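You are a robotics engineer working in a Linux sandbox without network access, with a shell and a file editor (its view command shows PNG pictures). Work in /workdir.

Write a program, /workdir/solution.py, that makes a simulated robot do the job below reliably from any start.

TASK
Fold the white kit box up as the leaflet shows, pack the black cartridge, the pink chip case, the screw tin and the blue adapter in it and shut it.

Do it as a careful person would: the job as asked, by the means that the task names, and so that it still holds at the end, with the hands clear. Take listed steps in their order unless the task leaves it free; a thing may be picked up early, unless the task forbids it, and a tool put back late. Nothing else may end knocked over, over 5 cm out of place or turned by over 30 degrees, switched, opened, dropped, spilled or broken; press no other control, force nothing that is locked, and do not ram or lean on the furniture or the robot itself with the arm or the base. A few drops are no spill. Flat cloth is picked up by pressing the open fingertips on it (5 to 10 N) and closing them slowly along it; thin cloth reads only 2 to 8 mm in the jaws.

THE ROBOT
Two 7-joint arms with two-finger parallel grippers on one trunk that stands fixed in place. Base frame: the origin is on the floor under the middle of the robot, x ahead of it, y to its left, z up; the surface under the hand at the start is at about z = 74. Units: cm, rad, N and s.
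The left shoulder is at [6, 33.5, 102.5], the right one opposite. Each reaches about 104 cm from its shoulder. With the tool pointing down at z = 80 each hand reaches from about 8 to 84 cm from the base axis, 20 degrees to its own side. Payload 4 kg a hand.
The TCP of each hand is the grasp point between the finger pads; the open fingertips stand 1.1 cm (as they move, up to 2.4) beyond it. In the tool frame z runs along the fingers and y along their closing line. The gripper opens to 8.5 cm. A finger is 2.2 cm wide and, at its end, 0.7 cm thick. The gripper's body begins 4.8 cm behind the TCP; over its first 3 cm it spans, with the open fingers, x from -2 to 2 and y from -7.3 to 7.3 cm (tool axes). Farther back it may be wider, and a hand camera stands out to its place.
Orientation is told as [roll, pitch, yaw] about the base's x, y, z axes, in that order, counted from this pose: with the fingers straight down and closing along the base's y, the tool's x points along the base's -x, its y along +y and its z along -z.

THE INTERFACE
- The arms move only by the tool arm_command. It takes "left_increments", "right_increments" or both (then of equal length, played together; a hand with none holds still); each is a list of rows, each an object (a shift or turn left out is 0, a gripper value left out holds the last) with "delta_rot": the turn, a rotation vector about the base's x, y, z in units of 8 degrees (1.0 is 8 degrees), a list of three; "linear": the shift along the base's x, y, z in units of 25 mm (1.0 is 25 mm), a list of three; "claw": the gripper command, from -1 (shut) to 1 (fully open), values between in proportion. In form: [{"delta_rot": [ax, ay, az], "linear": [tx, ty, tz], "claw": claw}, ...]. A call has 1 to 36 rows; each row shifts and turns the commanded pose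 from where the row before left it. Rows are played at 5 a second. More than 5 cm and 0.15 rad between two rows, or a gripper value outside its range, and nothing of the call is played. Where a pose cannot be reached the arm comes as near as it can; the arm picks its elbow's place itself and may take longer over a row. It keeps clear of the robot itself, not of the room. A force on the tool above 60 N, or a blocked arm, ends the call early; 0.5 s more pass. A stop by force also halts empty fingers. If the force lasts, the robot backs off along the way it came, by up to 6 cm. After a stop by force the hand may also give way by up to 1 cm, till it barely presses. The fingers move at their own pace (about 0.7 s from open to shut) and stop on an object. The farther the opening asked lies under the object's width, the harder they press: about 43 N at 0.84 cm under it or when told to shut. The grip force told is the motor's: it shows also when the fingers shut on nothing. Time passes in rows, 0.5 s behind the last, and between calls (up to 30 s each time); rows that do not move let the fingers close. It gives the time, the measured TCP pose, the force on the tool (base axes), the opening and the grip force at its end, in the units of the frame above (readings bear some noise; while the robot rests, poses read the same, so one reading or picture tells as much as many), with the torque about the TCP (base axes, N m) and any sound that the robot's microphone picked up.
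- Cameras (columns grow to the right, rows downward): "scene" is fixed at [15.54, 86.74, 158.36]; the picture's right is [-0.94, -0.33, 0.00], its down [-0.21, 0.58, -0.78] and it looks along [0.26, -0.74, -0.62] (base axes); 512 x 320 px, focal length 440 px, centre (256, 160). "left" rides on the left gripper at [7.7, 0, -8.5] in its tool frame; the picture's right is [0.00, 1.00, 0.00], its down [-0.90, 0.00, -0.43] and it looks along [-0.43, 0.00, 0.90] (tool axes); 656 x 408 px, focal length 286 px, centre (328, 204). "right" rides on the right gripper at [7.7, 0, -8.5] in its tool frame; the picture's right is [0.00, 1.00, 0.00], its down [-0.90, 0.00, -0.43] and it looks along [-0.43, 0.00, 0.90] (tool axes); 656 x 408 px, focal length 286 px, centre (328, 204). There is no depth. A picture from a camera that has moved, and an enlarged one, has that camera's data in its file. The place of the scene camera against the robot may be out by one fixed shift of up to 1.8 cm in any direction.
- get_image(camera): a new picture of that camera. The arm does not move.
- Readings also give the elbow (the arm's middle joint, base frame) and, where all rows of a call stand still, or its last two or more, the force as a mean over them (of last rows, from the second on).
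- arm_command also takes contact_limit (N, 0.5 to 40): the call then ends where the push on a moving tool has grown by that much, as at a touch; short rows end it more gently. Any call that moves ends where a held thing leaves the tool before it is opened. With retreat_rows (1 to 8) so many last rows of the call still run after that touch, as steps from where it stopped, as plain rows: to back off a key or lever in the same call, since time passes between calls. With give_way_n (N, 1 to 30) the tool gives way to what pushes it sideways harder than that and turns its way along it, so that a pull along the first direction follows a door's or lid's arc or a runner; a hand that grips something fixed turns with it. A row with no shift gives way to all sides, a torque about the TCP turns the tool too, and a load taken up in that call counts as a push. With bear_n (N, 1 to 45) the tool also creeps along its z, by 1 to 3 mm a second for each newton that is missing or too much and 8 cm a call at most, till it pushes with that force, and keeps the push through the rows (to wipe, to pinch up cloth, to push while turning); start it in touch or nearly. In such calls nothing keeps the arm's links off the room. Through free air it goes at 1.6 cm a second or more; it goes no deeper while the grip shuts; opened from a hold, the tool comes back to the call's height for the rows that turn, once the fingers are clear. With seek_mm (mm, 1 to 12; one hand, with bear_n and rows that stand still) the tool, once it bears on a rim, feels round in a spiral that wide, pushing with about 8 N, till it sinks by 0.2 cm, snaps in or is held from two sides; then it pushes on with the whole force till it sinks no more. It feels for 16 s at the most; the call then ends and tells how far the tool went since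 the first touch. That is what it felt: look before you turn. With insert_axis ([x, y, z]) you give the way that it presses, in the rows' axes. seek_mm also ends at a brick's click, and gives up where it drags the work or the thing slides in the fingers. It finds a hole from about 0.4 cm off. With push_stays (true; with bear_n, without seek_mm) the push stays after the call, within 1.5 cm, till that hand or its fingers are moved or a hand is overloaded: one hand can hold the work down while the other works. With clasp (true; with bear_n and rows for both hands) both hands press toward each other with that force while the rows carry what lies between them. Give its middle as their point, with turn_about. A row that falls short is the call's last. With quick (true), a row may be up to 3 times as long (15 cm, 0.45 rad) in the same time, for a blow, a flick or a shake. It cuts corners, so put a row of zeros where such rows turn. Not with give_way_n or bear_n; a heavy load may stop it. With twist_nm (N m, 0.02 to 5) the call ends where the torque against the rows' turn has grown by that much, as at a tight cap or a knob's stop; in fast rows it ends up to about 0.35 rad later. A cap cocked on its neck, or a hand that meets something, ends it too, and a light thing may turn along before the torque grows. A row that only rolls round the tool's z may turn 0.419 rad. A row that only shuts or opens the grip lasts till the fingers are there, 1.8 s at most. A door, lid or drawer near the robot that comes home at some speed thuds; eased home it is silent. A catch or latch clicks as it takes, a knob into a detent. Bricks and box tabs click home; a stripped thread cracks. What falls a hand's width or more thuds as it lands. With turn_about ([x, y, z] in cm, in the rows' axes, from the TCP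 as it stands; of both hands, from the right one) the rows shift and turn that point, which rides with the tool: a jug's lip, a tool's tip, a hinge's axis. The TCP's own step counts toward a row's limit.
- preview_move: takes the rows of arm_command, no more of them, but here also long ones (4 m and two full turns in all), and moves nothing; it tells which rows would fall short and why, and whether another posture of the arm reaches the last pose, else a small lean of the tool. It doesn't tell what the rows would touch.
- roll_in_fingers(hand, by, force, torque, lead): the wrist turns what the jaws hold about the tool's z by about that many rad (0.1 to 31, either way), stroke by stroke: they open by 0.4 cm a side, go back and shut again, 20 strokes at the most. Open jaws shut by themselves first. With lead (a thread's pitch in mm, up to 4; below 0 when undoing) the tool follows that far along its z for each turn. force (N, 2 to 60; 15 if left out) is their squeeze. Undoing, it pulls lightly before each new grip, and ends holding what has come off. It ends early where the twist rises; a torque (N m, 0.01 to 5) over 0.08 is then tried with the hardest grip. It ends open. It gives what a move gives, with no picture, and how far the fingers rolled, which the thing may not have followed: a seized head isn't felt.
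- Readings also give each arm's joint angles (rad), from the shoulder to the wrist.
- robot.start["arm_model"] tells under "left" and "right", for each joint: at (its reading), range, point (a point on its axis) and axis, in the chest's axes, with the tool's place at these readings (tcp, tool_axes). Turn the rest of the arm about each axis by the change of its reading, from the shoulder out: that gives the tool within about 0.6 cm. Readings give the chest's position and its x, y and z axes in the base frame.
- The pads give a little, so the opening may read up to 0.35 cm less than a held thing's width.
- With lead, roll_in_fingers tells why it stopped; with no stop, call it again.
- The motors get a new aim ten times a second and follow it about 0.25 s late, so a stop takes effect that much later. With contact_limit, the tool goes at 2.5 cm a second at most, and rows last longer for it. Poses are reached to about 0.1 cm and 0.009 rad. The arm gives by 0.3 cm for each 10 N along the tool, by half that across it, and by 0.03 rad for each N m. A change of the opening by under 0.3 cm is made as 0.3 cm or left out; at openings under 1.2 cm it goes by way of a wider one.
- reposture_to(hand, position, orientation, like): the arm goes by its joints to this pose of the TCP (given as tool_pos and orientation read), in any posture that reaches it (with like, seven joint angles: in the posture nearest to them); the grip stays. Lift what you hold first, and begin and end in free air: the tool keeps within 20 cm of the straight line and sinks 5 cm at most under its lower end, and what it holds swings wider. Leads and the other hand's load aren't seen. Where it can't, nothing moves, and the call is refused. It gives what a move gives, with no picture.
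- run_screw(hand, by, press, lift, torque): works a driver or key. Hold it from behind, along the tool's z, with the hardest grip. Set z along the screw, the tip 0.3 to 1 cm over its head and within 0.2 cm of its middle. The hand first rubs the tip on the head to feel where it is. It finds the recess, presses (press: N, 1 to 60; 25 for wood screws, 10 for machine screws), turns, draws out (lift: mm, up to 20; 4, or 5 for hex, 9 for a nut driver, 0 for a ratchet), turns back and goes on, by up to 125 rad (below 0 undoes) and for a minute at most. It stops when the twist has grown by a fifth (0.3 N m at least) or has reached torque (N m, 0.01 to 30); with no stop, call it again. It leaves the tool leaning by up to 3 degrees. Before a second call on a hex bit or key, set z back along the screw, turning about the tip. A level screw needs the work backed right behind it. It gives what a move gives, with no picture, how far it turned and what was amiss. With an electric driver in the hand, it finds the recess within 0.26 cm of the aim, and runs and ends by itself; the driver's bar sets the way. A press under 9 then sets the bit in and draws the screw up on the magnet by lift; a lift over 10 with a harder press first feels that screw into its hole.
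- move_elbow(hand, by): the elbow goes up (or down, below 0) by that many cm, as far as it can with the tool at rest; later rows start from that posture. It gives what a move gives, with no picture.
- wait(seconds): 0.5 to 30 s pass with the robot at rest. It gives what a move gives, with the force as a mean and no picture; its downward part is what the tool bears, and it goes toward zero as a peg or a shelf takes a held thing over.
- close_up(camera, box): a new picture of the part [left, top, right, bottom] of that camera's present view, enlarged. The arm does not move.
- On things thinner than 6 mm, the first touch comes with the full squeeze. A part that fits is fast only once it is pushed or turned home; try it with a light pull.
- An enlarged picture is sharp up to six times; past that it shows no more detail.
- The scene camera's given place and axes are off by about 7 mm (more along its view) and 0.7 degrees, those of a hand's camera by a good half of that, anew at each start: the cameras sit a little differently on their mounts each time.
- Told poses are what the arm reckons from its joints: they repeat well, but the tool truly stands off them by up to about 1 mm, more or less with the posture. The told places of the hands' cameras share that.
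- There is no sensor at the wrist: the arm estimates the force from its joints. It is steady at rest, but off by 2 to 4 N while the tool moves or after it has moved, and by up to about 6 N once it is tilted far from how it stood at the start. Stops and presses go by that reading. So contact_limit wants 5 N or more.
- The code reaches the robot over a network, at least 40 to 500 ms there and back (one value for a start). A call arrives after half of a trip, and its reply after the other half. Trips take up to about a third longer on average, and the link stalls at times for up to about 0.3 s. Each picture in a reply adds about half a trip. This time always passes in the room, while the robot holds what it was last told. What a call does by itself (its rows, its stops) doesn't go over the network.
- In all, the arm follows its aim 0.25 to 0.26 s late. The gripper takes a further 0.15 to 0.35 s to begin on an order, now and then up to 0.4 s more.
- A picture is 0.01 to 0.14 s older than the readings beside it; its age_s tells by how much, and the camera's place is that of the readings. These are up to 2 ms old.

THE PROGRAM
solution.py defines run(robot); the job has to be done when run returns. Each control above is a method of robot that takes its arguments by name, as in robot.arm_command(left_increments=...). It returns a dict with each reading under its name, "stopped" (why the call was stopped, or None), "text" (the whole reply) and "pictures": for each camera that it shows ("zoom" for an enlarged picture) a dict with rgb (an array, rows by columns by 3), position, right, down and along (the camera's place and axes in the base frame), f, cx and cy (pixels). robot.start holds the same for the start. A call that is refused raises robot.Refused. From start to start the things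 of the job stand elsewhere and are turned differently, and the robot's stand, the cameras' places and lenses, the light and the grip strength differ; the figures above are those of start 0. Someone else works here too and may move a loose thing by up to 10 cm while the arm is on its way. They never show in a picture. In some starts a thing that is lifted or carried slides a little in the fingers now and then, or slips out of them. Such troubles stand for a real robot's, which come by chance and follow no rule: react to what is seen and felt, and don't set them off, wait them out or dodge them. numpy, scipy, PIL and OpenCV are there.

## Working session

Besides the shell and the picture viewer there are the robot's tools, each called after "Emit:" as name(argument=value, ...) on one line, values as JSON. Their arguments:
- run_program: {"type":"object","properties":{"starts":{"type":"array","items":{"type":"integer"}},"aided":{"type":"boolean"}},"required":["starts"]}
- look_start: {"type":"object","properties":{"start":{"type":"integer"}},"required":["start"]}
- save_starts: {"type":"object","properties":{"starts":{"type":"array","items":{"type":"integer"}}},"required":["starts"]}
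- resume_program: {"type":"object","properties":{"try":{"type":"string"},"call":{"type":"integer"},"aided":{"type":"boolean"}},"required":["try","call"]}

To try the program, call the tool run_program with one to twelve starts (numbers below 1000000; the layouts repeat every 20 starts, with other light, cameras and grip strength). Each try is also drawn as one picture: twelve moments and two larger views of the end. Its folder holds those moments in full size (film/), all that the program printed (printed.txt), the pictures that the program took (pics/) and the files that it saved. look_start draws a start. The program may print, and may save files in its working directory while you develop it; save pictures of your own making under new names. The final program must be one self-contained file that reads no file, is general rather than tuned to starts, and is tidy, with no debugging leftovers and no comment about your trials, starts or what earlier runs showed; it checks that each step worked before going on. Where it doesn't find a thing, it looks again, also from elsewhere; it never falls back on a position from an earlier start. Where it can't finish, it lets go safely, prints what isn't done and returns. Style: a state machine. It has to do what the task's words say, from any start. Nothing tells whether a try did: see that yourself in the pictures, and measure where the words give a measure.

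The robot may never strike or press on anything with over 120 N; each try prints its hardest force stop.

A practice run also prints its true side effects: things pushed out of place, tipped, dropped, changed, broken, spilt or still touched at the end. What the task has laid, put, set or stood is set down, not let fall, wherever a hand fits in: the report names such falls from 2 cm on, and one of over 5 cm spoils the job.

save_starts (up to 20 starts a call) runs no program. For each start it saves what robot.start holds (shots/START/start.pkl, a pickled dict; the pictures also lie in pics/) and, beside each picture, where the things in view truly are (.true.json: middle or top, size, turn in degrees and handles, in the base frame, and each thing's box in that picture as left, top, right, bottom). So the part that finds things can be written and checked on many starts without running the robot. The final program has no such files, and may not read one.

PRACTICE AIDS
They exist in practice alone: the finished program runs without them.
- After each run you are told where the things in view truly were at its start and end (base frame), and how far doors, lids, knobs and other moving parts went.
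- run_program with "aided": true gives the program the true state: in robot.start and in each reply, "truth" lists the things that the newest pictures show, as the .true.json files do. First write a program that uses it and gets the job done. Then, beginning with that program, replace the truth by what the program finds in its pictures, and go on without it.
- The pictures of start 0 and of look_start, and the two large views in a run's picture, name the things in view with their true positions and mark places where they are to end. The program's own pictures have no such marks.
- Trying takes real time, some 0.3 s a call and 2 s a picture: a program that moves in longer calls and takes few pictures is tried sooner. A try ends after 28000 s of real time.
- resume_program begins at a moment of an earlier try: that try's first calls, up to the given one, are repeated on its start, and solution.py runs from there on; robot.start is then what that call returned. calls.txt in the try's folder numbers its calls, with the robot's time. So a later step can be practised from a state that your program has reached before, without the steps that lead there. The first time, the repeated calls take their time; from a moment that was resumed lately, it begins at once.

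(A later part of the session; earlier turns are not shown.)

```bash
cd /workdir; cat src/3_box.py src/4_eyes.py
```

```text
# ------------------------------------------------------------------------------------- the box

CARD = 0.3              # thickness of the card
WALL = 4.3              # from a wall's foot crease to its top crease
FLOOR_U, FLOOR_V = 7.41, 8.65
SIDE_HEIGHT = 4.35
EAR_U = 7.06
WALL_TOP, INNER_WALL = 0.69, 4.15
LID, LID_V = 13.81, 8.22
WING, FLAP = 3.5, 3.44
FLAP_U = FLOOR_U + WALL + LID
FRONT_RIM = (-7.06, 4.6)    # u and height of the finished front wall's top


def mirrored(outline):
    return [(u, -v) for u, v in outline[::-1]]


def symmetric(outline):
    return outline + mirrored(outline)


def make_panels():
    """name: (parent, point on its crease, crease axis, outline), all as they lie in the flat blank."""
    panels = {
        'floor': (None, (0, 0), (0, 1), symmetric([(7.41, 8.65), (-7.41, 8.65)])),
        'front wall': ('floor', (-7.41, 0), (0, 1), symmetric([(-7.41, 8.9), (-11.71, 8.9)])),
        'wall top': ('front wall', (-11.71, 0), (0, 1), symmetric([(-11.71, 8.45), (-12.4, 8.45)])),
        'inner wall': ('wall top', (-12.4, 0), (0, 1), symmetric([(-12.4, 8.45), (-16.55, 8.2)])),
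        'back wall': ('floor', (7.41, 0), (0, -1), symmetric([(11.71, 8.72), (7.41, 8.72)])),
        'lid': ('back wall', (11.71, 0), (0, -1), symmetric([(25.52, 8.25), (11.71, 8.25)])),
        'lid flap': ('lid', (25.52, 0), (0, -1), symmetric([(28.95, 6.6), (25.52, 7.8)]))}
    for side in HANDS:
        sign = SIDE[side]
        flip = list if sign > 0 else mirrored
        panels[side + ' side'] = ('floor', (0, sign * FLOOR_V), (sign, 0),
                                  flip([(-7.06, 8.65), (7.06, 8.65), (7.06, 13.0), (-7.06, 13.0)]))
        panels[side + ' front ear'] = (side + ' side', (-EAR_U, 0), (0, 1), flip(
            [(-7.06, 9.0), (-7.06, 12.85), (-10.7, 12.85), (-12.7, 11.85), (-12.7, 9.0)]))
        panels[side + ' back ear'] = (side + ' side', (EAR_U, 0), (0, -1), flip(
            [(7.06, 9.0), (12.15, 9.0), (12.15, 11.85), (10.15, 12.85), (7.06, 12.85)]))
        panels[side + ' lid wing'] = ('lid', (0, sign * LID_V), (sign, 0), flip(
            [(12.35, 8.22), (24.95, 8.22), (23.55, 11.72), (16.3, 11.72), (14.0, 10.5), (13.1, 9.75), (12.5, 8.95)]))
    return panels


PANELS = make_panels()


LOCKED = {'left side': 90, 'right side': 90, 'left front ear': 90, 'right front ear': 90,
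          'front wall': 89, 'wall top': 88, 'inner wall': 91}
SHUT = {'back wall': 90, 'lid': 91, 'lid flap': 88, 'left back ear': 90, 'right back ear': 90}


def panel_frames(angle):
    """name: (rotation, shift) that take a panel from its place in the blank to its place in the box."""
    frames = {}
    for name, (parent, point, axis, _) in PANELS.items():
        outer, shift = frames[parent] if parent else (np.eye(3), np.array([0, 0, CARD / 2]))
        cross = np.array([[0, 0, axis[1]], [0, 0, -axis[0]], [-axis[1], axis[0], 0]])
        turn = np.eye(3) + sin(angle[name]) * cross + (1 - cos(angle[name])) * cross @ cross
        point = np.array([*point, 0.0])
        frames[name] = outer @ turn, shift + outer @ (point - turn @ point)
    return frames


def along_path(corners, spacing):
    """Points on the straight lines through these corners, at most `spacing` apart."""
    corners = np.asarray(corners, float)
    legs = [np.linspace(a, b, int(length((b - a)[:3]) / spacing) + 1, endpoint=False) for a, b in zip(corners, corners[1:])]
    return np.concatenate(legs + [corners[-1:]])


class Box:
    """What is known of the box: its pose (x, y, turn) and the angle of each crease."""

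    def __init__(self):
        self.pose = None
        self.angle = dict.fromkeys(PANELS, 0.0)

    def points(self):
        """Points on the edges of all panels, in the box frame."""
        return np.concatenate([along_path(PANELS[name][3] + PANELS[name][3][:1], 0.8) @ turn[:, :2].T + shift
                               for name, (turn, shift) in panel_frames(self.angle).items()])

    def top(self):
        return self.points()[:, 2].max()

    def front_locked(self):
        return self.angle['front wall'] > 80 and self.angle['wall top'] + self.angle['inner wall'] > 165

    def lid_down(self):
        return self.angle['back wall'] + self.angle['lid'] < 30

    def is_shut(self):
        return self.angle['back wall'] > 82 and self.angle['back wall'] + self.angle['lid'] > 174


def lid_point(back, lid, reach):
    """(u, z) on the lid's outer face, `reach` from its crease, at these angles of back wall and lid."""
    crease = np.array([FLOOR_U, CARD / 2]) + WALL * heading(back)
    return crease + reach * heading(back + lid) + CARD / 2 * heading(back + lid - 90)


def flap_point(lid, flap, reach):
    """(u, z) on the flap's outer face, `reach` from its crease, while the back wall stands."""
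    crease = np.array([FLOOR_U, CARD / 2 + WALL]) + LID * heading(90 + lid)
    return crease + reach * heading(90 + lid + flap) + CARD / 2 * heading(lid + flap)


def curl_point(front, curl, reach):
    """(-u, z) of a finger's lower edge that bears on the inner wall, `reach` from its crease.

    `front` is the front wall's angle, and `curl` how much further the inner wall is turned.
    """
    inner = front + curl
    crease = (np.array([FLOOR_U, CARD / 2]) + WALL * heading(front)
              + WALL_TOP * heading(front + min(90, 0.7 * curl)) + CARD / 2 * heading(inner - 90))
    point, edge = crease + reach * heading(inner), crease + INNER_WALL * heading(inner)
    return max(point[0], edge[0]), point[1]


# The parts: width (across which they are gripped), length, height, and their place (u, v) in the box.
PARTS = {'black cartridge': ((4.6, 5.8, 1.8), (-2.5, 3.0)),
         'pink chip case': ((3.8, 5.6, 2.0), (3.4, -3.5)),
         'screw tin': ((4.4, 4.4, 2.1), (3.5, 3.1)),
         'blue adapter': ((3.4, 5.4, 1.7), (-2.8, -3.6))}
ROUND_PART = 'screw tin'
GRIP_HEIGHT = 0.5       # of the fingertips above a part's foot


# -------------------------------------------------------------------------------------- seeing

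WOOD = (0.26, -0.40)    # usual log(red / green) and log(blue / green) of the table top
COLOURS = ('wood', 'pale', 'pink', 'red', 'blue')
# A part's top: half its length and width, its colour, and the same for its label.
TOPS = {'black cartridge': ((2.9, 2.3), None, (1.75, 1.95), 'red'),
        'pink chip case': ((2.8, 1.9), 'pink', (1.15, 1.57), 'pale'),
        'screw tin': ((2.1, 2.1), 'pale', (0.9, 1.5), 'pale'),
        'blue adapter': ((2.1, 1.68), 'blue', (1.12, 1.37), 'pale')}


def ramp(value, zero, one):
    return np.clip((value - zero) / (one - zero), 0, 1)


def blurred(image, sigma):
    return cv2.GaussianBlur(image, (0, 0), sigma)


def unit(vector):
    return vector / np.maximum(length(vector), 1e-9)[..., None]


def turned_left(vector):
    return np.stack([-vector[..., 1], vector[..., 0]], -1)


def doubled(direction):
    """A unit vector at twice its angle, which is the same for a line's two directions."""
    x, y = direction[..., 0], direction[..., 1]
    return np.stack([x * x - y * y, 2 * x * y], -1)


def sample(image, pixels):
    """The image's values at these (column, row) places; zero outside."""
    flat = pixels.reshape(-1, 2).astype(np.float32)
    grid = np.concatenate([flat, np.zeros((1000 - len(flat) % 1000, 2), np.float32)]).reshape(-1, 1000, 2)
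    values = cv2.remap(image, grid, None, cv2.INTER_LINEAR)
    return values.reshape((-1,) + image.shape[2:])[:len(flat)].reshape(pixels.shape[:-1] + image.shape[2:])


def colour_slopes(shades):
    """How the colours change along the columns and along the rows."""
    return [cv2.Sobel(shades, cv2.CV_32F, *order, scale=1 / 8) for order in ((1, 0), (0, 1))]


def edge_energy(shades):
    """For each pixel the doubled direction across its edge, times the edge's energy, and that energy."""
    x, y = colour_slopes(shades)
    return np.dstack([(x * x - y * y).sum(2), (2 * x * y).sum(2), (x * x + y * y).sum(2)])


def edge_field(energy, sigma, faint=0.018):
    """The doubled direction across the strongest edge within about `sigma` pixels; near zero without one."""
    near = blurred(energy, sigma)
    return near[..., :2] / (near[..., 2:] + faint ** 2 * (0.35 + 0.65 / sigma))


def within(outline, points):
    """Whether points lie inside a convex outline."""
    corners = np.array(outline, float)
    normals = turned_left(np.roll(corners, -1, 0) - corners)
    sides = points @ normals.T - np.sum(corners * normals, 1)
    return np.all(sides > 0, -1) | np.all(sides < 0, -1)


def edge_marks(outline, spacing):
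    """Points spread over the sides of an outline, and each side's direction."""
    points, directions = [], []
    for start, end in zip(np.array(outline, float), np.roll(outline, -1, 0)):
        count = int(np.ceil(length(end - start) / spacing))
        points += [start + (end - start) * (k + 0.5) / count for k in range(count)]
        directions += [unit(end - start)] * count
    return np.array(points), np.array(directions)


def make_box_marks():
    """Points on both faces of all cut edges and creases: panel, place and direction in the blank, whether on a crease."""
    marks = []
    for index, (name, (parent, _, _, outline)) in enumerate(PANELS.items()):
        for point, direction in zip(*edge_marks(outline, 0.9)):
            inward = turned_left(direction) * (1 if within(outline, point + 0.01 * turned_left(direction)) else -1)
            beyond = [other for other, panel in PANELS.items() if within(panel[3], point - 0.03 * inward)]
            if beyond in ([], [parent]):
                marks += [(index, [*(point + face * inward * len(beyond)), face], [*direction, 0], bool(beyond))
                          for face in (CARD / 2, -CARD / 2)]
    return [np.array(column) for column in zip(*marks)]


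MARK_PANEL, MARK_PLACE, MARK_DIRECTION, MARK_ON_CREASE = make_box_marks()


def box_marks(pose, angle):
    """Where the marks on the box's edges are in the base frame, and their directions."""
    turns, shifts = (np.array(column)[MARK_PANEL] for column in zip(*panel_frames(angle).values()))
    return (placed(pose, np.einsum('nij,nj->ni', turns, MARK_PLACE) + shifts),
            placed(np.multiply(pose, [0, 0, 1]), np.einsum('nij,nj->ni', turns, MARK_DIRECTION)))


def hidden_by_box(pose, angle, eye, points):
    """Whether a panel lies between these points and the eye."""
    points, eye = np.c_[local(pose, points), points[:, 2]], np.r_[local(pose, eye), eye[2]]
    hidden = np.zeros(len(points), bool)
    for name, (turn, shift) in panel_frames(angle).items():
        start, ray = (points - shift) @ turn, (eye - points) @ turn
        share = (np.array([[0.1], [-0.1]]) - start[:, 2]) / (ray[:, 2] + 1e-9)
        hidden |= np.any((share > 0) & (share < 1) & within(PANELS[name][3], start[:, :2] + share[..., None] * ray[:, :2]), 0)
    return hidden


def part_marks(name, pose, floor=0.0):
    """Points round a part's top and round its label in the base frame, and their directions."""
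    top, _, label, _ = TOPS[name]
    corners = np.array([(1, 1), (-1, 1), (-1, -1), (1, -1)])
    outlines = [top * (heading(np.arange(0, 360, 10.0)) if name == ROUND_PART else corners), label * corners]
    points, directions = (np.concatenate(column) for column in zip(*[edge_marks(outline, 0.45) for outline in outlines]))
    return (placed(pose, np.c_[points, np.full(len(points), floor + PARTS[name][0][2])]),
            placed(np.multiply(pose, [0, 0, 1]), np.c_[directions, np.zeros(len(points))]))


def hand_solids(arms, hand, own, holding):
    """Corner points of convex solids that together cover a hand and what it holds."""
    half, tip = arms.gap(hand) / 2, tip_beyond_tcp(arms.gap(hand))
    point, axes = arms.tcp(hand)
    solids = [[(x * wide, side * y, z) for x in (-1, 1) for wide, y, z in section] for side in (-1, 1) for section in (
        [(1.5, half - 0.35, tip + 0.35), (1.5, half + 1.1, tip + 0.35), (1.5, half - 0.35, tip - 4.2), (1.2, half + 1.7, tip - 0.6),
         (1.2, half + 1.7, tip - 4.2)],
        [(1.5, half - 0.2, tip - 3.9), (1.5, half + 3.1, tip - 4.2), (2.2, 0.3, -7.5), (1.6, 6.8, -7.0)])]
    solids += [[(x, y, z) for x in (-3.3, 3.3) for y in (-half, half) for z in (tip - 2, tip + 1)]] * holding
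    if not own:
        solids += [[(x, y, z) for x in (-5, 10.5) for y in (-4.8, 4.8) for z in (-7.5, -34)]]
    return [point + np.array(solid) @ axes.T for solid in solids]


class View:
    """A picture from a hand's camera, with what is read from it."""

    def __init__(self, hand, picture, mount, wood):
        self.hand, self.mount = hand, mount
        self.eye = np.array(picture['position']) - [0, 0, TABLE]
        self.axes = np.array([picture['right'], picture['down'], picture['along']])
        self.focus, self.centre = picture['f'], np.array([picture['cx'], picture['cy']]) - 0.5
        red, green, blue = np.moveaxis(np.log(blurred(picture['rgb'].astype(np.float32), 0.7) + 8), 2, 0)
        self.tint = blurred(np.dstack([red - green, blue - green]), 0.7)
        light = (red + green + blue) / 3
        self.shades = np.dstack([np.log(np.exp(light) + 25), 1.2 * self.tint])
        self.energy = edge_energy(self.shades)
        self.fields = {}
        self.clear = np.zeros(light.shape, np.float32)
        self.clear[4:-4, 4:-4] = 1
        self.light = light - np.percentile(light, 70)
        self.balance(wood)

    def balance(self, wood):
        """Sort the pixels by their colour, as compared with the table's."""
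        a, b = np.moveaxis(self.tint - np.float32(wood), 2, 0)
        self.colours = dict(zip(COLOURS, (
            ramp(np.abs(a), 0.15, 0.09) * ramp(np.abs(b), 0.19, 0.12) * ramp(self.light, -1.5, -1.2),
            ramp(b, 0.06, 0.14) * ramp(b, 0.58, 0.5) * ramp(a, 0, -0.06) * ramp(a, -0.46, -0.38) * ramp(self.light, -1.0, -0.7),
            ramp(b, 0.1, 0.18) * ramp(a + b, 0.18, 0.28) * ramp(a, -0.16, -0.08) * ramp(self.light, -1.2, -0.9),
            ramp(a, 0.14, 0.26) * ramp(a - b, -0.1, 0.05),
            ramp(b, 0.45, 0.55))))

    def in_camera(self, points):
        turn = Rotation.from_rotvec(np.radians(self.mount[3:])).as_matrix()
        return ((points - self.eye) @ self.axes.T - self.mount[:3]) @ turn

    def project(self, points):
        seen = self.in_camera(points)
        return self.centre + self.focus * seen[..., :2] / np.maximum(seen[..., 2:], 0.05)

    def clear_of(self, solids):
        """The part of the picture that these solids leave free."""
        clear = self.clear.copy()
        for corners in solids:
            if self.in_camera(corners)[:, 2].min() > 0.5:
                cv2.fillConvexPoly(clear, cv2.convexHull(self.project(corners).astype(np.int32)), 0)
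        return clear

    def shows(self, points):
        return (sample(self.clear, self.project(points)) > 0.99) & (self.in_camera(points)[..., 2] > 3)

    def normals(self, points, directions):
        return unit(turned_left(self.project(points + 0.05 * directions) - self.project(points)))

    def evidence(self, points, directions, sigma):
        """Near 1 where the picture has an edge of this direction within about `sigma` pixels, else near 0."""
        if sigma not in self.fields:
            self.fields[sigma] = edge_field(self.energy, sigma) * self.clear[..., None]
        field = sample(self.fields[sigma], self.project(points))
        agreement = np.sum(field * doubled(self.normals(points, directions)), -1)
        return np.maximum(agreement, 0) ** 2

    def nearest_edges(self, points, directions, reach):
        """For each point the normal in the picture, the pixel of the best edge within `reach`, and how clear it is."""
        pixels, normals = self.project(points), self.normals(points, directions)
        steps = np.arange(-2 * reach - 1, 2 * reach + 1.1, 0.5)
        energy = sample(self.energy, pixels[:, None] + steps[:, None] * normals[:, None])
        across = np.sqrt(np.maximum(np.sum(energy[..., :2] * doubled(normals)[:, None], -1), 0))
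        before, middle, after = across[:, :-2], across[:, 1:-1], across[:, 2:]
        merit = (middle >= np.maximum(before, after)) * middle / (middle + 0.03) * np.exp(-0.5 * (steps[1:-1] / reach) ** 2)
        best = np.arange(len(points)), merit.argmax(1)
        between = 0.25 * (after - before)[best] / np.maximum((2 * middle - before - after)[best], 1e-6)
        found = pixels + (steps[1:-1][best[1]] + np.clip(between, -0.25, 0.25))[:, None] * normals
        return normals, found, (merit[best] > 0) * ramp(middle[best], 0.008, 0.035)


def fit_edges(views, marks, visible, values, spread, reaches):
    """Adjust `values` until the marks lie on the pictures' edges; each stays within about its `spread` unless they show otherwise.

    `marks(values)` gives points and directions, and `visible(values, view)` tells which of them a view shows.
    """
    start, values = np.array(values, float), np.array(values, float)
    for reach in reaches:
        points, directions = marks(values)
        shown = [visible(values, view) for view in views]
        edges = [view.nearest_edges(points[chosen], directions[chosen], reach) for view, chosen in zip(views, shown)]

        def misses(trial):
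            moved = marks(trial)[0]
            return np.concatenate([np.sum((view.project(moved[chosen]) - found) * normals, -1)
                                   for view, chosen, (normals, found, _) in zip(views, shown, edges)])
        slopes = np.transpose([misses(values + nudge) for nudge in 0.01 * np.eye(len(values))])
        miss = misses(values)
        slopes = (slopes - miss[:, None]) / 0.01
        step = np.zeros(len(values))
        for _ in range(4):
            weight = 0.3 * np.concatenate([edge[2] for edge in edges]) / (1 + ((miss + slopes @ step) / (0.5 * reach)) ** 2) ** 2
            step = -np.linalg.solve((slopes.T * weight) @ slopes + np.diag(1 / np.square(spread)),
                                    slopes.T @ (weight * miss) + (values - start) / np.square(spread))
        values += step
    marks(values)
    return values


class Map:
    """What the views show at one height over a part of the table, as seen from above."""

    def __init__(self, views, middle, half_size, cell, height, solids=()):
        steps = [np.arange(-half, half, cell) + centre for centre, half in zip(middle, half_size)]
        self.cell, self.points = cell, np.stack(np.meshgrid(*steps, indexing='ij'), -1)
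        points = np.dstack([self.points, np.full(self.points.shape[:2], height)])
        total, weight = np.zeros(points.shape[:2] + (len(COLOURS) + 3,), np.float32), np.zeros(points.shape[:2], np.float32)
        for view in views:
            pixels, ray = view.project(points), view.eye - points
            seen = (sample(view.clear_of(solids), pixels) > 0.99) & (view.in_camera(points)[..., 2] > 3)
            share = cv2.erode(seen.astype(np.float32), np.ones((3, 3))) * (ray[..., 2] / length(ray)) ** 3 / ray[..., 2]
            energy = edge_energy(blurred(sample(view.shades, pixels), 0.7))
            layers = [sample(view.colours[colour], pixels) for colour in COLOURS]
            total += share[..., None] * np.dstack(layers + [edge_field(energy, 1.3, 0.025)[..., ::-1] * [1, -1],
                                                            ramp(np.sqrt(blurred(energy[..., 2], 1.0)), 0.02, 0.06)])
            weight += share
        self.layers = dict(zip(COLOURS + ('skew edge', 'straight edge', 'busy'),
                               np.moveaxis(total / np.maximum(weight, 1e-9)[..., None], 2, 0)))
        self.layers['seen'] = (weight > 0).astype(np.float32)

    def mean(self, layer, offsets, factors=1.0):
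        """For each cell the mean of a layer over these offsets from it."""
        cells = np.round(offsets[:, :2] / self.cell).astype(int)
        size = np.abs(cells).max()
        kernel = np.zeros((2 * size + 1,) * 2, np.float32)
        np.add.at(kernel, tuple((cells + size).T), factors)
        return cv2.filter2D(self.layers[layer], -1, kernel / len(cells), borderType=cv2.BORDER_CONSTANT)

    def mean_edge(self, offsets, directions):
        straight, skew = doubled(turned_left(directions[:, :2])).T
        return self.mean('straight edge', offsets, straight) + self.mean('skew edge', offsets, skew)

    def best(self, score, turns):
        """The pose (x, y, turn) at which `score(turn)`, a value for each cell, is highest, and that value."""
        scores = np.array([score(np.array([0, 0, turn])) for turn in turns])
        turn, *cell = np.unravel_index(scores.argmax(), scores.shape)
        return np.r_[self.points[tuple(cell)], turns[turn]], scores.max()

    def find_blank(self):
        outline, directions = (column[~MARK_ON_CREASE] for column in box_marks((0, 0, 0), Box().angle))
        spots = area_points([(-20, 32, 16)], 1.0)
        inside = np.any([within(panel[3], spots) for panel in PANELS.values()], 0)
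        return self.best(lambda pose: self.mean('pale', placed(pose, spots[inside])) - self.mean('wood', placed(pose, spots[inside]))
                         + 0.3 * self.mean('wood', placed(pose, spots[~inside]))
                         + self.mean_edge(placed(pose, outline), placed(pose, directions)), np.arange(-180, 180, 4.0))

    def find_part(self, name):
        top, colour, label, label_colour = TOPS[name]
        spots = area_points([(-top[0], top[0], top[1])], 0.2)
        on_label = np.all(np.abs(spots) < np.subtract(label, 0.15), 1)
        on_top = np.any(np.abs(spots) > np.add(label, 0.15), 1) & np.all(np.abs(spots) < np.subtract(top, 0.1), 1)
        on_top &= (name != ROUND_PART) | (length(spots) < top[0] - 0.1)

        def score(pose):
            zones = [(label_colour, on_label), ('busy', on_label)] + [(colour, on_top)] * bool(colour)
            likeness = np.prod([ramp(self.mean(layer, placed(pose, spots[zone])), 0.1, 0.7) for layer, zone in zones], 0)
            return likeness * self.mean_edge(*part_marks(name, pose))
        return self.best(score, np.arange(0, 180, 15.0))
```

```bash
cd /workdir; cat src/5_plan.py src/6_stance.py
```

```text
# ------------------------------------------------------------------------------------ planning

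# A job for both hands on one line: the line's origin (u, v) and direction in the box frame, then the
# outermost poses (distance along the line, height, lean) of the pushing hand and of the holding one.
LINES = {'front wall': ((0, 0, 180), [(19.5, 0, 0), (3.2, 3, 0)], [(-4.5, 0, 20), (-6.2, 0, 20)]),
         'lid flap': ((FLAP_U, 0, 0), [(5.8, 0, 0), (5.8, 6, 0)], [(-9.5, 0, 20)]),
         'lid': ((0, 0, 0), [(30, 0, 0), (15.5, 2, 35), (15.3, 12, 25)], [(-7.8, 4, 30), (-10, 10, 20)]),
         'shutting': ((0, 0, 0), [(15.4, 4, 35), (18, 22, 0)], [(-7.8, 4, 30), (-10, 10, 20)])}
for _side in HANDS:
    LINES[_side + ' side'] = ((0, SIDE[_side] * FLOOR_V, SIDE[_side] * 90),
                              [(6.6, 0, 0), (4, 1, 10), (-3.5, 1, 10)], [(-9.2, 0, 25)])
    LINES[_side + ' lid wing'] = ((20, SIDE[_side] * LID_V, SIDE[_side] * 90), [(5.8, 0, 0), (-1, 2, 0)], [(-9.5, 0, 20)])
LID_LINES = ('left lid wing', 'right lid wing', 'lid flap', 'lid', 'shutting')


def line_pose(box_pose, line, along, z, lean=0.0, across=0.0, facing=0.0):
    """The pose of a shut hand on a line, its camera standing out along it (or back, with facing 180)."""
    box_pose = np.asarray(box_pose, float)
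    point = placed(box_pose, placed(line, (along, across, z)))
    azimuth = box_pose[..., 2] + line[2] + facing
    return np.concatenate([point, np.stack([azimuth, lean + 0 * azimuth, 0 * azimuth], -1)], -1)


def effort(box_pose, name):
    """How awkward a job is with the left hand pushing, and with the right."""
    line, pushing, holding = LINES[name]
    pushing = [line_pose(box_pose, line, *key) for key in pushing]
    holding = [line_pose(box_pose, line, *key, facing=180) for key in holding]
    costs = []
    for hand in HANDS:
        crossing = SIDE[hand] * (wrist_of(holding[0])[..., 1] - wrist_of(pushing[0])[..., 1])
        costs.append(np.max([strain(hand, pose) for pose in pushing], 0)
                     + np.max([strain(OTHER[hand], pose) for pose in holding], 0)
                     + 0.2 * np.maximum(crossing - 4, 0) + 0.002 * crossing)
    return np.array(costs)


# Areas are lists of rectangles (u from, u to, half width).
TRAY_AREA = [(-11, 13, 10.3)]
LID_AREA = [(12, 25, 12.5), (25, 29.5, 8.5)]
BLANK_AREA = [(-17.5, 13, 13.5)] + LID_AREA
SIDE_FINGER_AREA = [(-1.8, 1.8, 16.6)]
FRONT_FINGER_AREA = [(-20.3, -16, 2)]
LID_FINGER_AREA = [(5, 15, 12.5), (18.2, 21.8, 15.4), (29, 33, 2.2)]
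HAND_AREA = [(-6, 1, 18), (29, 36, 4)]      # to be kept clear of things that are not the job's


def footprint(box):
    return TRAY_AREA + LID_AREA * int(box.lid_down()) if box.front_locked() else BLANK_AREA


def area_points(area, spacing=2.0):
    grids = [np.meshgrid(np.linspace(first, last, int((last - first) / spacing) + 2),
                         np.linspace(-half, half, int(2 * half / spacing) + 2)) for first, last, half in area]
    return np.concatenate([np.stack(grid, -1).reshape(-1, 2) for grid in grids])


def area_distance(area, points):
    """From points (u, v) to the nearest of an area's rectangles."""
    u, v = points[..., 0], np.abs(points[..., 1])
    return np.min([np.hypot(np.maximum(np.maximum(first - u, u - last), 0), np.maximum(v - half, 0))
                   for first, last, half in area], 0)


def part_outline(name, pose):
    """Points round a part's top; its pose's turn is the direction of its length."""
    width, size, height = PARTS[name][0]
    ring = heading(np.arange(0, 361, 45.0))
    if name != ROUND_PART:
        ring = np.round(ring)
    return placed(pose, along_path(np.c_[ring * [size / 2, width / 2], np.full(9, height)], 1.0))


def in_the_way(name, part, box, goal, finger_area):
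    """Whether a part lies where the box slides to its goal, or where the fingers then work."""
    outline = part_outline(name, part)

    def touches(area, pose):
        return area_distance(area, local(pose[..., None, :], outline)).min(-1) < 0.1
    slides = length(goal - box.pose) > 0
    passed = [touches(footprint(box), box.pose + share * (goal - box.pose)) & slides for share in (0.25, 0.5, 0.75, 1)]
    return np.any(passed + [touches(area, goal) for area in [finger_area] if area], 0)


def plan_box_pose(box, lines, finger_area, parts, table):
    """The pose nearest to the box's own in which these lines are in easy reach and have room."""
    slack = 1.0 if box.front_locked() else 2.5
    if all(effort(box.pose, name).min() < slack for name in lines):
        return box.pose
    steps = np.meshgrid(np.arange(-20, 12.1, 1.0), np.arange(-16, 16.1, 2.0), np.arange(-50, 50.1, 5.0))
    steps = np.stack(steps, -1).reshape(-1, 3)
    goals = box.pose + steps
    stays = length(steps) == 0
    cost = 0.1 * length(steps[:, :2]) + 0.02 * np.abs(steps[:, 2]) - 3 * stays
    cost += 3 * sum(np.maximum(effort(goals, name).min(0) - slack * stays, 0) for name in lines)
    feet = box.points()
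    feet = feet[feet[:, 2] < 0.5][::6, :2]
    cost += 5 * np.maximum(table.front - placed(goals[:, None], feet)[..., 0].min(1), 0) * ~stays
    cost += sum(4.0 * in_the_way(name, part, box, goals, finger_area) for name, part in parts.items())
    best = np.union1d(np.argsort(cost)[:1500], np.flatnonzero(stays))
    covered = [(goals[best], footprint(box) + HAND_AREA[:1 + box.lid_down()] * int(box.front_locked())),
               (box.pose + steps[best] / 2, footprint(box))]
    cost = cost[best] + sum(0.7 * table.taken(placed(poses[:, None], area_points(area))).sum(1) for poses, area in covered)
    return goals[best[cost.argmin()]]


def awkwardness(hand, poses):
    return np.max(strain(hand, poses) + 0.05 * np.maximum(35 - roll_room(hand, poses), 0))


def plan_slide(box, goal):
    """The hand that takes the box by a wall, its poses on the way to the goal, and its opening when shut."""
    if box.front_locked():
        walls, gap = [(FRONT_RIM[0], 0, 90)], 0.85
    else:
        walls, gap = [(0, SIDE[side] * FLOOR_V, 0) for side in HANDS], 0.1
    poses = np.linspace(box.pose, goal, 6)
    options = [(hand, line_pose(poses, wall, 0, 2.6, facing=facing)) for hand in HANDS for wall in walls for facing in (0, 180)]
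    hand, path = min(options, key=lambda option: awkwardness(*option) - 0.002 * SIDE[option[0]] * option[1][0, 1])
    path[:, 5] = 3.8
    return hand, path, gap


def clearance(poses, points, held=0.0):
    """Least room between these points and an upright hand that comes down into each of these poses.

    `held` is the length of a part between the fingers.
    """
    poses = np.atleast_2d(poses)[:, None]
    x, y = np.moveaxis(local(poses[..., [0, 1, 3]], points), -1, 0)
    y, half, rise = np.abs(y), poses[..., 5] / 2, points[:, 2] - poses[..., 2]
    # from which height on, x from and to, half width
    solids = [(-0.1, -FINGER, FINGER, half + 1.3), (2.8, -2, 2, half + 2.3), (5.5, -2, 2, 7.3), (10, -5.3, 10.3, 4.6)]
    solids += [(-0.7, -held / 2, held / 2, half + 0.45)] * (held > 0)
    room = [np.where(rise > z, np.maximum(np.maximum(first - x, x - last), y - wide), 99) for z, first, last, wide in solids]
    return np.min(room, (0, 2))


def obstacles(name, parts, box):
    return np.concatenate([placed(box.pose, box.points())]
                          + [part_outline(other, part) for other, part in parts.items() if other != name])


def plan_way(name, parts, box, grip, goal):
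    """The lowest way on which a held part gets from its place to a point, and the room on that way."""
    points = obstacles(name, parts, box)
    u, v = local(box.pose, grip)
    corners = [[]] + [[placed(box.pose, (u, np.sign(v) * max(abs(v), wide)))] for wide in (15, 20)]
    ways = [[altered(grip, x=x, y=y, z=grip[2] + lift) for x, y in [grip[:2]] + corner + [goal]]
            for lift in (1.0, 2.7) for corner in corners]
    rooms = [min(clearance(along_path(way, 2)[1:], points, PARTS[name][0][1]).min(), 0.8) for way in ways]
    return ways[np.argmax(rooms)], max(rooms)


def gate_for(part, box):
    """The spot beside the box from which a part is lifted over the wall."""
    return placed(box.pose, (-2.5, 14.5 * np.sign(local(box.pose, part)[1])))


def plan_grip(name, parts, box, goal, for_packing):
    """The best way to take a part that is to go to a point: (cost, hand, pose, width gripped)."""
    part, size = parts[name], PARTS[name][0]
    points = obstacles(name, parts, box)
    options = []
    for offset in range(0, 360, 30 if name == ROUND_PART else 180 if for_packing else 90):
        width = size[offset // 90 % 2]
        grips = [np.r_[part[:2], GRIP_HEIGHT, part[2] + offset, 0, width + spare] for spare in (2.2, 1.3)]
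        rooms = np.minimum(clearance(grips, points), 0.6)
        grip = grips[rooms.argmax()]
        way, room = plan_way(name, parts, box, altered(grip, gap=width - 0.9), goal)
        for hand, lean in product(HANDS, (0,) if for_packing else (0, -15, -30, 15)):
            tilt = np.array([0, 0, FINGER * abs(sin(lean)), 0, lean, 0])
            cost = 10 * (0.6 - rooms.max()) + 5 * (0.8 - room) + awkwardness(hand, way + tilt) + 0.1 * abs(lean)
            cost += 0.02 * max(SIDE[hand] * (box.pose[1] - part[1]), 0) + 0.001 * abs(wrap(grip[3] - box.pose[2] - 180))
            options.append((cost, hand, grip + tilt, width))
    return min(options, key=lambda option: option[0])


def follow_part(grip, name, part):
    """A planned grip, moved to where the part is now seen."""
    turn = 0 if name == ROUND_PART else wrap(part[2] - grip[3], 90)
    return altered(grip, x=part[0], y=part[1], azimuth=grip[3] + turn)


def plan_slot(name, parts, box):
    """The part's place in the box: its own, or the nearest one with room if that is taken."""
    (width, size, _), slot = PARTS[name]
    offsets = np.stack(np.meshgrid(np.arange(-7, 7.1, 0.25), np.arange(-8, 8.1, 0.25)), -1).reshape(-1, 2)
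    spots = slot + offsets
    spots = spots[(np.abs(spots[:, 0] - 0.3) + size / 2 < 6.2) & (np.abs(spots[:, 1]) + width / 2 < 5.6)]
    poses = np.c_[placed(box.pose, spots), np.tile([GRIP_HEIGHT + CARD, box.pose[2] + 180, 0, width], (len(spots), 1))]
    others = [part_outline(other, part) for other, part in parts.items() if other != name]
    room = clearance(poses, np.concatenate(others), size) if others else 1
    return spots[np.argmin(length(spots - slot) + 10 * np.maximum(0.6 - room, 0))]


def plan_parking(name, parts, table, box, goal):
    """The nearest free spot for a part, clear of the work that is still to come."""
    offsets = np.stack(np.meshgrid(*[np.arange(-30, 30.1, 1.0)] * 2), -1).reshape(-1, 2)
    spots = parts[name][:2] + offsets
    fingers = LID_FINGER_AREA + (SIDE_FINGER_AREA + FRONT_FINGER_AREA) * (not box.front_locked())
    room = [area_distance(footprint(box), local(pose, spots)) for pose in np.linspace(box.pose, goal, 5)]
    room += [area_distance(fingers, local(goal, spots)), spots[:, 0] - table.front + 1]
    room += [length(spots - part[:2]) - 5 for other, part in parts.items() if other != name]
    cost = length(offsets) + 30 * np.maximum(4.5 - np.min(room, 0), 0)
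    cost += 10 * table.taken(spots[:, None] + area_points([(-4, 4, 4)])).sum(1)
    cost += 20 * (local(goal, spots)[:, 1] * local(box.pose, parts[name])[1] < 0)
    cost += 10 * np.min([strain(hand, np.c_[spots + [2, 0], np.zeros((len(spots), 4))]) for hand in HANDS], 0)
    return spots[cost.argmin()]


# ------------------------------------------------------------------------------------- folding

HOVER = 12.0            # fingertips travel at this height while the lid is down
HIGH_HOVER = 22.0       # and at this one while it is up


def rim(size, angle):
    """(along, z) of a panel's outer face, `size` from its crease, at this angle."""
    return size * heading(angle) + CARD / 2 * heading(angle - 90) + [0, CARD / 2]


class Stance:
    """Both hands, shut, on a line across a crease: one pushes from outside, one holds the box.

    A hand is led by the lower edge of the face that it turns to the other hand, through points
    (distance along the line, height, lean, distance to the left of the line).
    """

    def __init__(self, arms, box, name):
        self.arms, self.box, self.line = arms, box, LINES[name][0]
        self.pusher = HANDS[effort(box.pose, name).argmin()]
        self.holder = OTHER[self.pusher]
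        self.frame = box.pose.copy()
        self.shift = self.ground = 0.0      # what the pusher has felt of the true edge and table
        self.hold = self.idle = None

    @property
    def outward(self):
        return np.r_[heading(self.frame[2] + self.line[2]), 0]

    def pose(self, hand, along, z, lean=0.0, across=0.0):
        sign = 1 if hand == self.pusher else -1
        z = max(z - FINGER * sin(lean), FINGER * abs(sin(lean)) - 0.03) + self.ground * (sign > 0)
        return line_pose(self.frame, self.line, along + self.shift + sign * FINGER * cos(lean), z, lean, across,
                         90 - 90 * sign)

    def lead(self, hand, points, step=0.6, dwell=0.0):
        self.arms.move({hand: [self.pose(hand, *point) for point in points]}, step, dwell)

    def push(self, points, counter=0.0, step=0.6, dwell=0.0):
        """Lead the pusher, while the holder bears `counter` cm against it to keep the box in place."""
        holds = [self.hold + np.r_[amount * self.outward, 0, 0, 0] for amount in np.broadcast_to(counter, len(points))]
        self.arms.move({self.pusher: [self.pose(self.pusher, *point) for point in points], self.holder: holds}, step, dwell)

    def lag(self):
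        """How far the pusher is kept outside the place that it was sent to."""
        return (self.arms.tip(self.pusher) - self.arms.pose[self.pusher][:3]) @ self.outward

    def load(self, hand):
        return self.arms.force(hand) - self.idle[hand]

    def approach(self, pusher_at, holder_at, height=HOVER):
        goals = {self.pusher: self.pose(self.pusher, pusher_at, height), self.holder: self.pose(self.holder, holder_at, height)}
        self.arms.travel(goals, height, np.mean([goal[1] for goal in goals.values()]))

    def descend(self, pusher_point, holder_point):
        """Come down to these points, in the box's frame as it has last been seen."""
        self.frame = self.box.pose.copy()
        paths = {hand: [self.pose(hand, *point)] for hand, point in ((self.pusher, pusher_point), (self.holder, holder_point))}
        self.arms.move({hand: [altered(path[0], z=path[0][2] + 4)] for hand, path in paths.items()}, step=3.0)
        if self.arms.move(paths, step=0.5, dwell=0.2, touch=14):
            raise Trouble('a hand met something on its way down')
        self.idle = {hand: self.arms.force(hand) for hand in HANDS}

    def bear_down(self, force, pusher_at=None):
        """Press the box onto the table with the holder; the pusher feels for the table meanwhile."""
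        now = self.arms.pose[self.holder]
        touching = CARD + FINGER * sin(now[4])
        self.hold = altered(now, z=touching - force / 19)
        paths = {self.holder: [self.hold]}
        if pusher_at is not None:
            paths[self.pusher] = [altered(self.pose(self.pusher, pusher_at, 0), z=-0.3)]
        self.arms.move(paths, step=0.5, dwell=0.4)
        felt = self.load(self.holder)[2]
        if felt < 0.4 * force:
            raise Trouble('the holding hand does not bear on the box')
        self.hold[2] = touching - force / 19 * np.clip(force / felt, 0.75, 1.5)
        if pusher_at is not None:
            self.ground = min(self.arms.tip(self.pusher)[2], 0.15)
            if self.arms.tip(self.pusher)[2] > 0.3:
                raise Trouble('the pushing hand stands on something')

    def feel_edge(self, edge):
        """Slide the pusher against the blank's edge and take over where it really is."""
        for depth in (0.7, 1.3):
            self.push([(edge + 0.8, 0), (edge - depth, 0)], [0, 0.4], step=0.4, dwell=0.2)
            if self.lag() > 0.35:
                self.shift += self.lag() - depth
                return
        raise Trouble('the edge of the blank is not where it was seen')

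    def lift_edge(self, crease, size, angle, depth, dwell):
        """Press against the edge of a flat panel and take it up by friction. Tells whether it was felt to the end."""
        self.push([(crease + size - depth, 0)], 0.55 * depth, step=0.4, dwell=0.2)
        self.push([rim(size, a) + [crease - depth, -0.05] for a in np.linspace(0, angle, 9)[1:]], 0.5 * depth,
                  step=0.5, dwell=dwell)
        carried = self.lag() > 0.3
        self.push([rim(size, 0.8 * angle) + [crease + 0.2, 0], rim(size, 0.4 * angle) + [crease + 1.1, 0],
                   (crease + size + 1.1, 0)], step=0.9)
        return carried

    def fold(self, size, angle, over, dwell, depth):
        """Fold a panel up from its present angle, and so far over that it springs back to its place."""
        if angle < 12:
            self.feel_edge(size)
            self.lift_edge(0, size, 40, depth, 0.8)
            angle = 16
        low = size * sin(16)
        angles = np.linspace(min(angle, 85), 90, 8)
        firm = np.interp(angles, [30, 70], [1.0, 0.4])
        start = rim(size, angles[0]) - [0, low]
        self.push([start + [0.6, 0]] + [rim(size, a) - [f, low] for a, f in zip(angles, firm)], np.r_[0, firm / 2])
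        self.push([rim(size - low, a) for a in np.linspace(100, over, 6)], dwell=dwell)
        self.push([rim(size - low, a) for a in np.linspace(over, 100, 4)] + [(2.8, size - 0.7), (2.8, 8)], step=1.2)

    def fold_ear(self, end, side_angle):
        """Swing in the ear at one end (1 or -1) of a standing side."""
        def behind(angle, height=1.45):
            reach, normal = np.interp(angle, [60, 130], [4.3, 3.7]), np.abs(heading(angle))
            clear = CARD / 2 + max(normal @ [FINGER, 0.65], normal @ [0.72, 1.25])
            along = 1.3 * cos(side_angle) - reach * sin(angle) + clear * cos(angle)
            return along - FINGER, height, 8, end * (EAR_U + reach * cos(angle) + clear * sin(angle))
        self.push([behind(-25, 8), behind(-25, 8), behind(-25, 2)], step=3.5)
        self.push([behind(a) for a in np.linspace(0, 147, 11)], step=1.3, dwell=2.4)
        self.push([behind(a) for a in np.linspace(125, 50, 4)] + [behind(50, 8)], step=2.2)

    def curl_front_wall(self):
        """Raise the front wall, with its inner half curled over ahead of it."""
        size = WALL + WALL_TOP + INNER_WALL
        self.feel_edge(FLOOR_U + size)
        if not any(self.lift_edge(FLOOR_U, size, 24, depth, 1.6) for depth in (1.4, 1.7, 2.0)):
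            raise Trouble('the edge of the front wall slips off the finger')
        self.push([(FLOOR_U + size, 0), (FLOOR_U + size - 0.8, 0)], [0, 0.5], step=0.4, dwell=0.2)
        # front wall's angle, curl, reach on the inner wall, depth of the push
        keys = [(0, 20, 2.0, 0.9), (0, 30, 2.4, 0.9), (0, 40, 2.6, 0.9), (0, 50, 2.6, 0.9), (2, 60, 2.6, 0.7),
                (4, 70, 2.6, 0.7), (8, 78, 2.6, 0.7), (15, 80, 2.6, 0.5), (25, 82, 2.6, 0.5), (35, 84, 2.6, 0.5),
                (45, 85, 2.6, 0.2), (55, 86, 2.6, 0.2), (65, 87, 2.6, 0.2), (75, 88, 2.6, 0.2)]
        for group in (keys[:4], keys[4:7], keys[7:10], keys[10:]):
            depth = group[0][3]
            self.push([np.array(curl_point(*key[:3])) - [depth, 0] for key in group], 0.7 * (depth - 0.2), dwell=0.2)

    def lock_front_wall(self):
        """Turn the inner wall down over the ears and draw it forward until its tabs snap in."""
        def draw(points, counter, step, dwell):
            self.push([(along - 2 * FINGER, z, -lean) for along, z, lean in points], -counter, step, dwell)
        draw([(7.2, 5.2, 0), (7.2, 4.3, 0)], 0, 0.5, 0.4)
        draw([(7.2, 4.45, 0), (4.7, 4.4, 0), (4.3, 3.2, 0), (4.4, 2.0, 0)], 0.1, 0.6, 0.2)
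        self.hold[2] -= 0.45
        draw([(4.9, 1.1, 0), (5.4, 0.7, 0)], 0.6, 0.5, 0.8)
        for point, counter in (((6.2, 0.65, 4), 0.9), ((7.0, 0.6, 8), 1.2), ((7.8, 0.7, 8), 1.5), ((8.3, 0.7, 8), 1.7),
                               ((8.8, 0.7, 8), 1.8)):
            draw([point], counter, 0.3, 0.6)
        self.hold[2] += 0.45
        draw([(5.5, 0.7, 8)], 0.3, 0.5, 0.2)
        draw([(5.0, 7.0, 0), (8.1, 5.5, 0)], 0.3, 1.0, 0.2)
        draw([(8.1, 3.8, 0)], 0.3, 0.3, 0.6)
        draw([(8.1, 8.0, 0)], 0.0, 1.0, 0.0)

    def brace(self):
        """Set the holder on the front wall's rim, so that the tray neither slides nor tips."""
        self.lead(self.holder, [(-6.85, 4.95, 30), (-6.35, 3.95, 30)], step=0.5, dwell=0.4)
        if self.load(self.holder)[2] < 8:
            raise Trouble('the bracing hand has missed the front wall')

    def release_brace(self):
        self.lead(self.holder, [(-7.25, 5.15, 30), (-8.5, 7.0, 25), (-11.5, 8.0, 5)], step=1.0)

    def raise_lid(self):
        """Lift the lid by its edge, then crease its own fold and the back wall's from behind."""
        def go(points, step=0.6, dwell=0.0):
            self.lead(self.pusher, [(*point, lean) for point, lean in points], step, dwell)

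        def edge(angle, lean, drop, depth=0.0):
            return lid_point(0.15 * angle, 0.85 * angle, LID + 0.15) - drop * heading(90 - lean) - [depth, 0], lean
        go([((FLAP_U + 3, 0), 0), ((FLAP_U - 0.3, 0), 0)], dwell=0.2)
        go([edge(angle, 0, 0.3, 0.5) for angle in (5, 10, 15, 20, 25)], 0.7)
        go([edge(35, 0, 0.4, 0.4), edge(45, 5, 0.6, 0.3)], 0.7)
        go([edge(52, 15, 1.5), edge(60, 28, 1.8)] + [(lid_point(8, lid, 12), 35) for lid in (62, 69)], 1.0, 0.2)
        go([(lid_point(back, 76 - back, reach), 35) for back, reach in ((6, 9), (4, 6), (2, 3), (1, 1.3))], 1.0, 0.2)
        go([(lid_point(back, lid, 1.3) - [0.3, 0], 35) for back, lid in ((10, 68), (20, 62), (30, 58), (42, 55), (55, 52))],
           dwell=1.6)
        go([(lid_point(35, 45, 1.3), 35), ((12.6, 3), 35), ((12.6, 1.3), 35)], 0.8)
        go([(lid_point(back, 0, -0.8) - [0.5, 0], lean) for back, lean in ((30, 35), (45, 35), (60, 30), (75, 20), (90, 10))],
           dwell=3.0)
        go([(lid_point(70, 0, -0.8), 20), (lid_point(50, 0, -0.8), 35), ((16, 4), 35), ((17, 12), 20)], 1.0)

    def bring_lid_over(self, back, lid):
        """Push the lid over next to its crease until the back wall stands, and bear on that corner."""
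        def go(points, step=0.6, dwell=0.0):
            self.lead(self.pusher, [(*point, lean) for point, lean in points], step, dwell)
        go([(lid_point(back, lid, 1) + [2, 0.3], 35), (lid_point(back, lid + 6, 1), 35)], 0.8)
        keys = ((55, 48, 0.3, 35), (62, 48, 0.3, 32), (70, 48, 0.3, 30), (80, 52, 0.4, 30), (90, 52, 0.4, 30))
        go([(lid_point(b, max(l, lid), 1) - [depth, 0], lean) for b, l, depth, lean in keys if b > back], dwell=0.4)
        go([(lid_point(90, 60, 1.6) - [0.3, 0], 30)], 0.3, 0.4)
        self.roll_lid(60)

    def roll_lid(self, lid):
        """Tilt the pusher, whose end lies flat across the lid's crease, and with it the lid."""
        self.lead(self.pusher, [(*(lid_point(90, lid, 1.6) - [0.5, 1.25]), 90 - lid)], 0.4, 0.4)

    def tuck_flap(self, rest):
        """With the holder, bend the flap in by its edge; rubbing along that edge lets the lid slide down."""
        tips = [flap_point(72, flap, FLAP) for flap in np.linspace(rest, 106, 5)]
        points = [(u + CARD / 2, max(z - 0.8, FRONT_RIM[1] + 0.35)) for u, z in tips]
        self.lead(self.holder, [np.add(points[0], [-1.5, 0])] + points, 0.5, 0.2)
        self.roll_lid(83)
        u, z = points[-1]
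        self.lead(self.holder, [(u, z, 0, 2.0), (u - 0.3, z, 0, -1.0), (-7.5, 5.4, 0, -1.0), (-8, 9)], 0.5)

    def press_lid(self):
        self.lead(self.holder, [(-3.5, 9), (-3.5, 6), (-3.5, 4.2)], dwell=2.0)
        self.lead(self.pusher, [(7, 6.5, 30), (8, HOVER, 15)], 0.8, 0.4)
        self.lead(self.holder, [(-3.5, 7), (-6, HOVER)], dwell=2.0)
```

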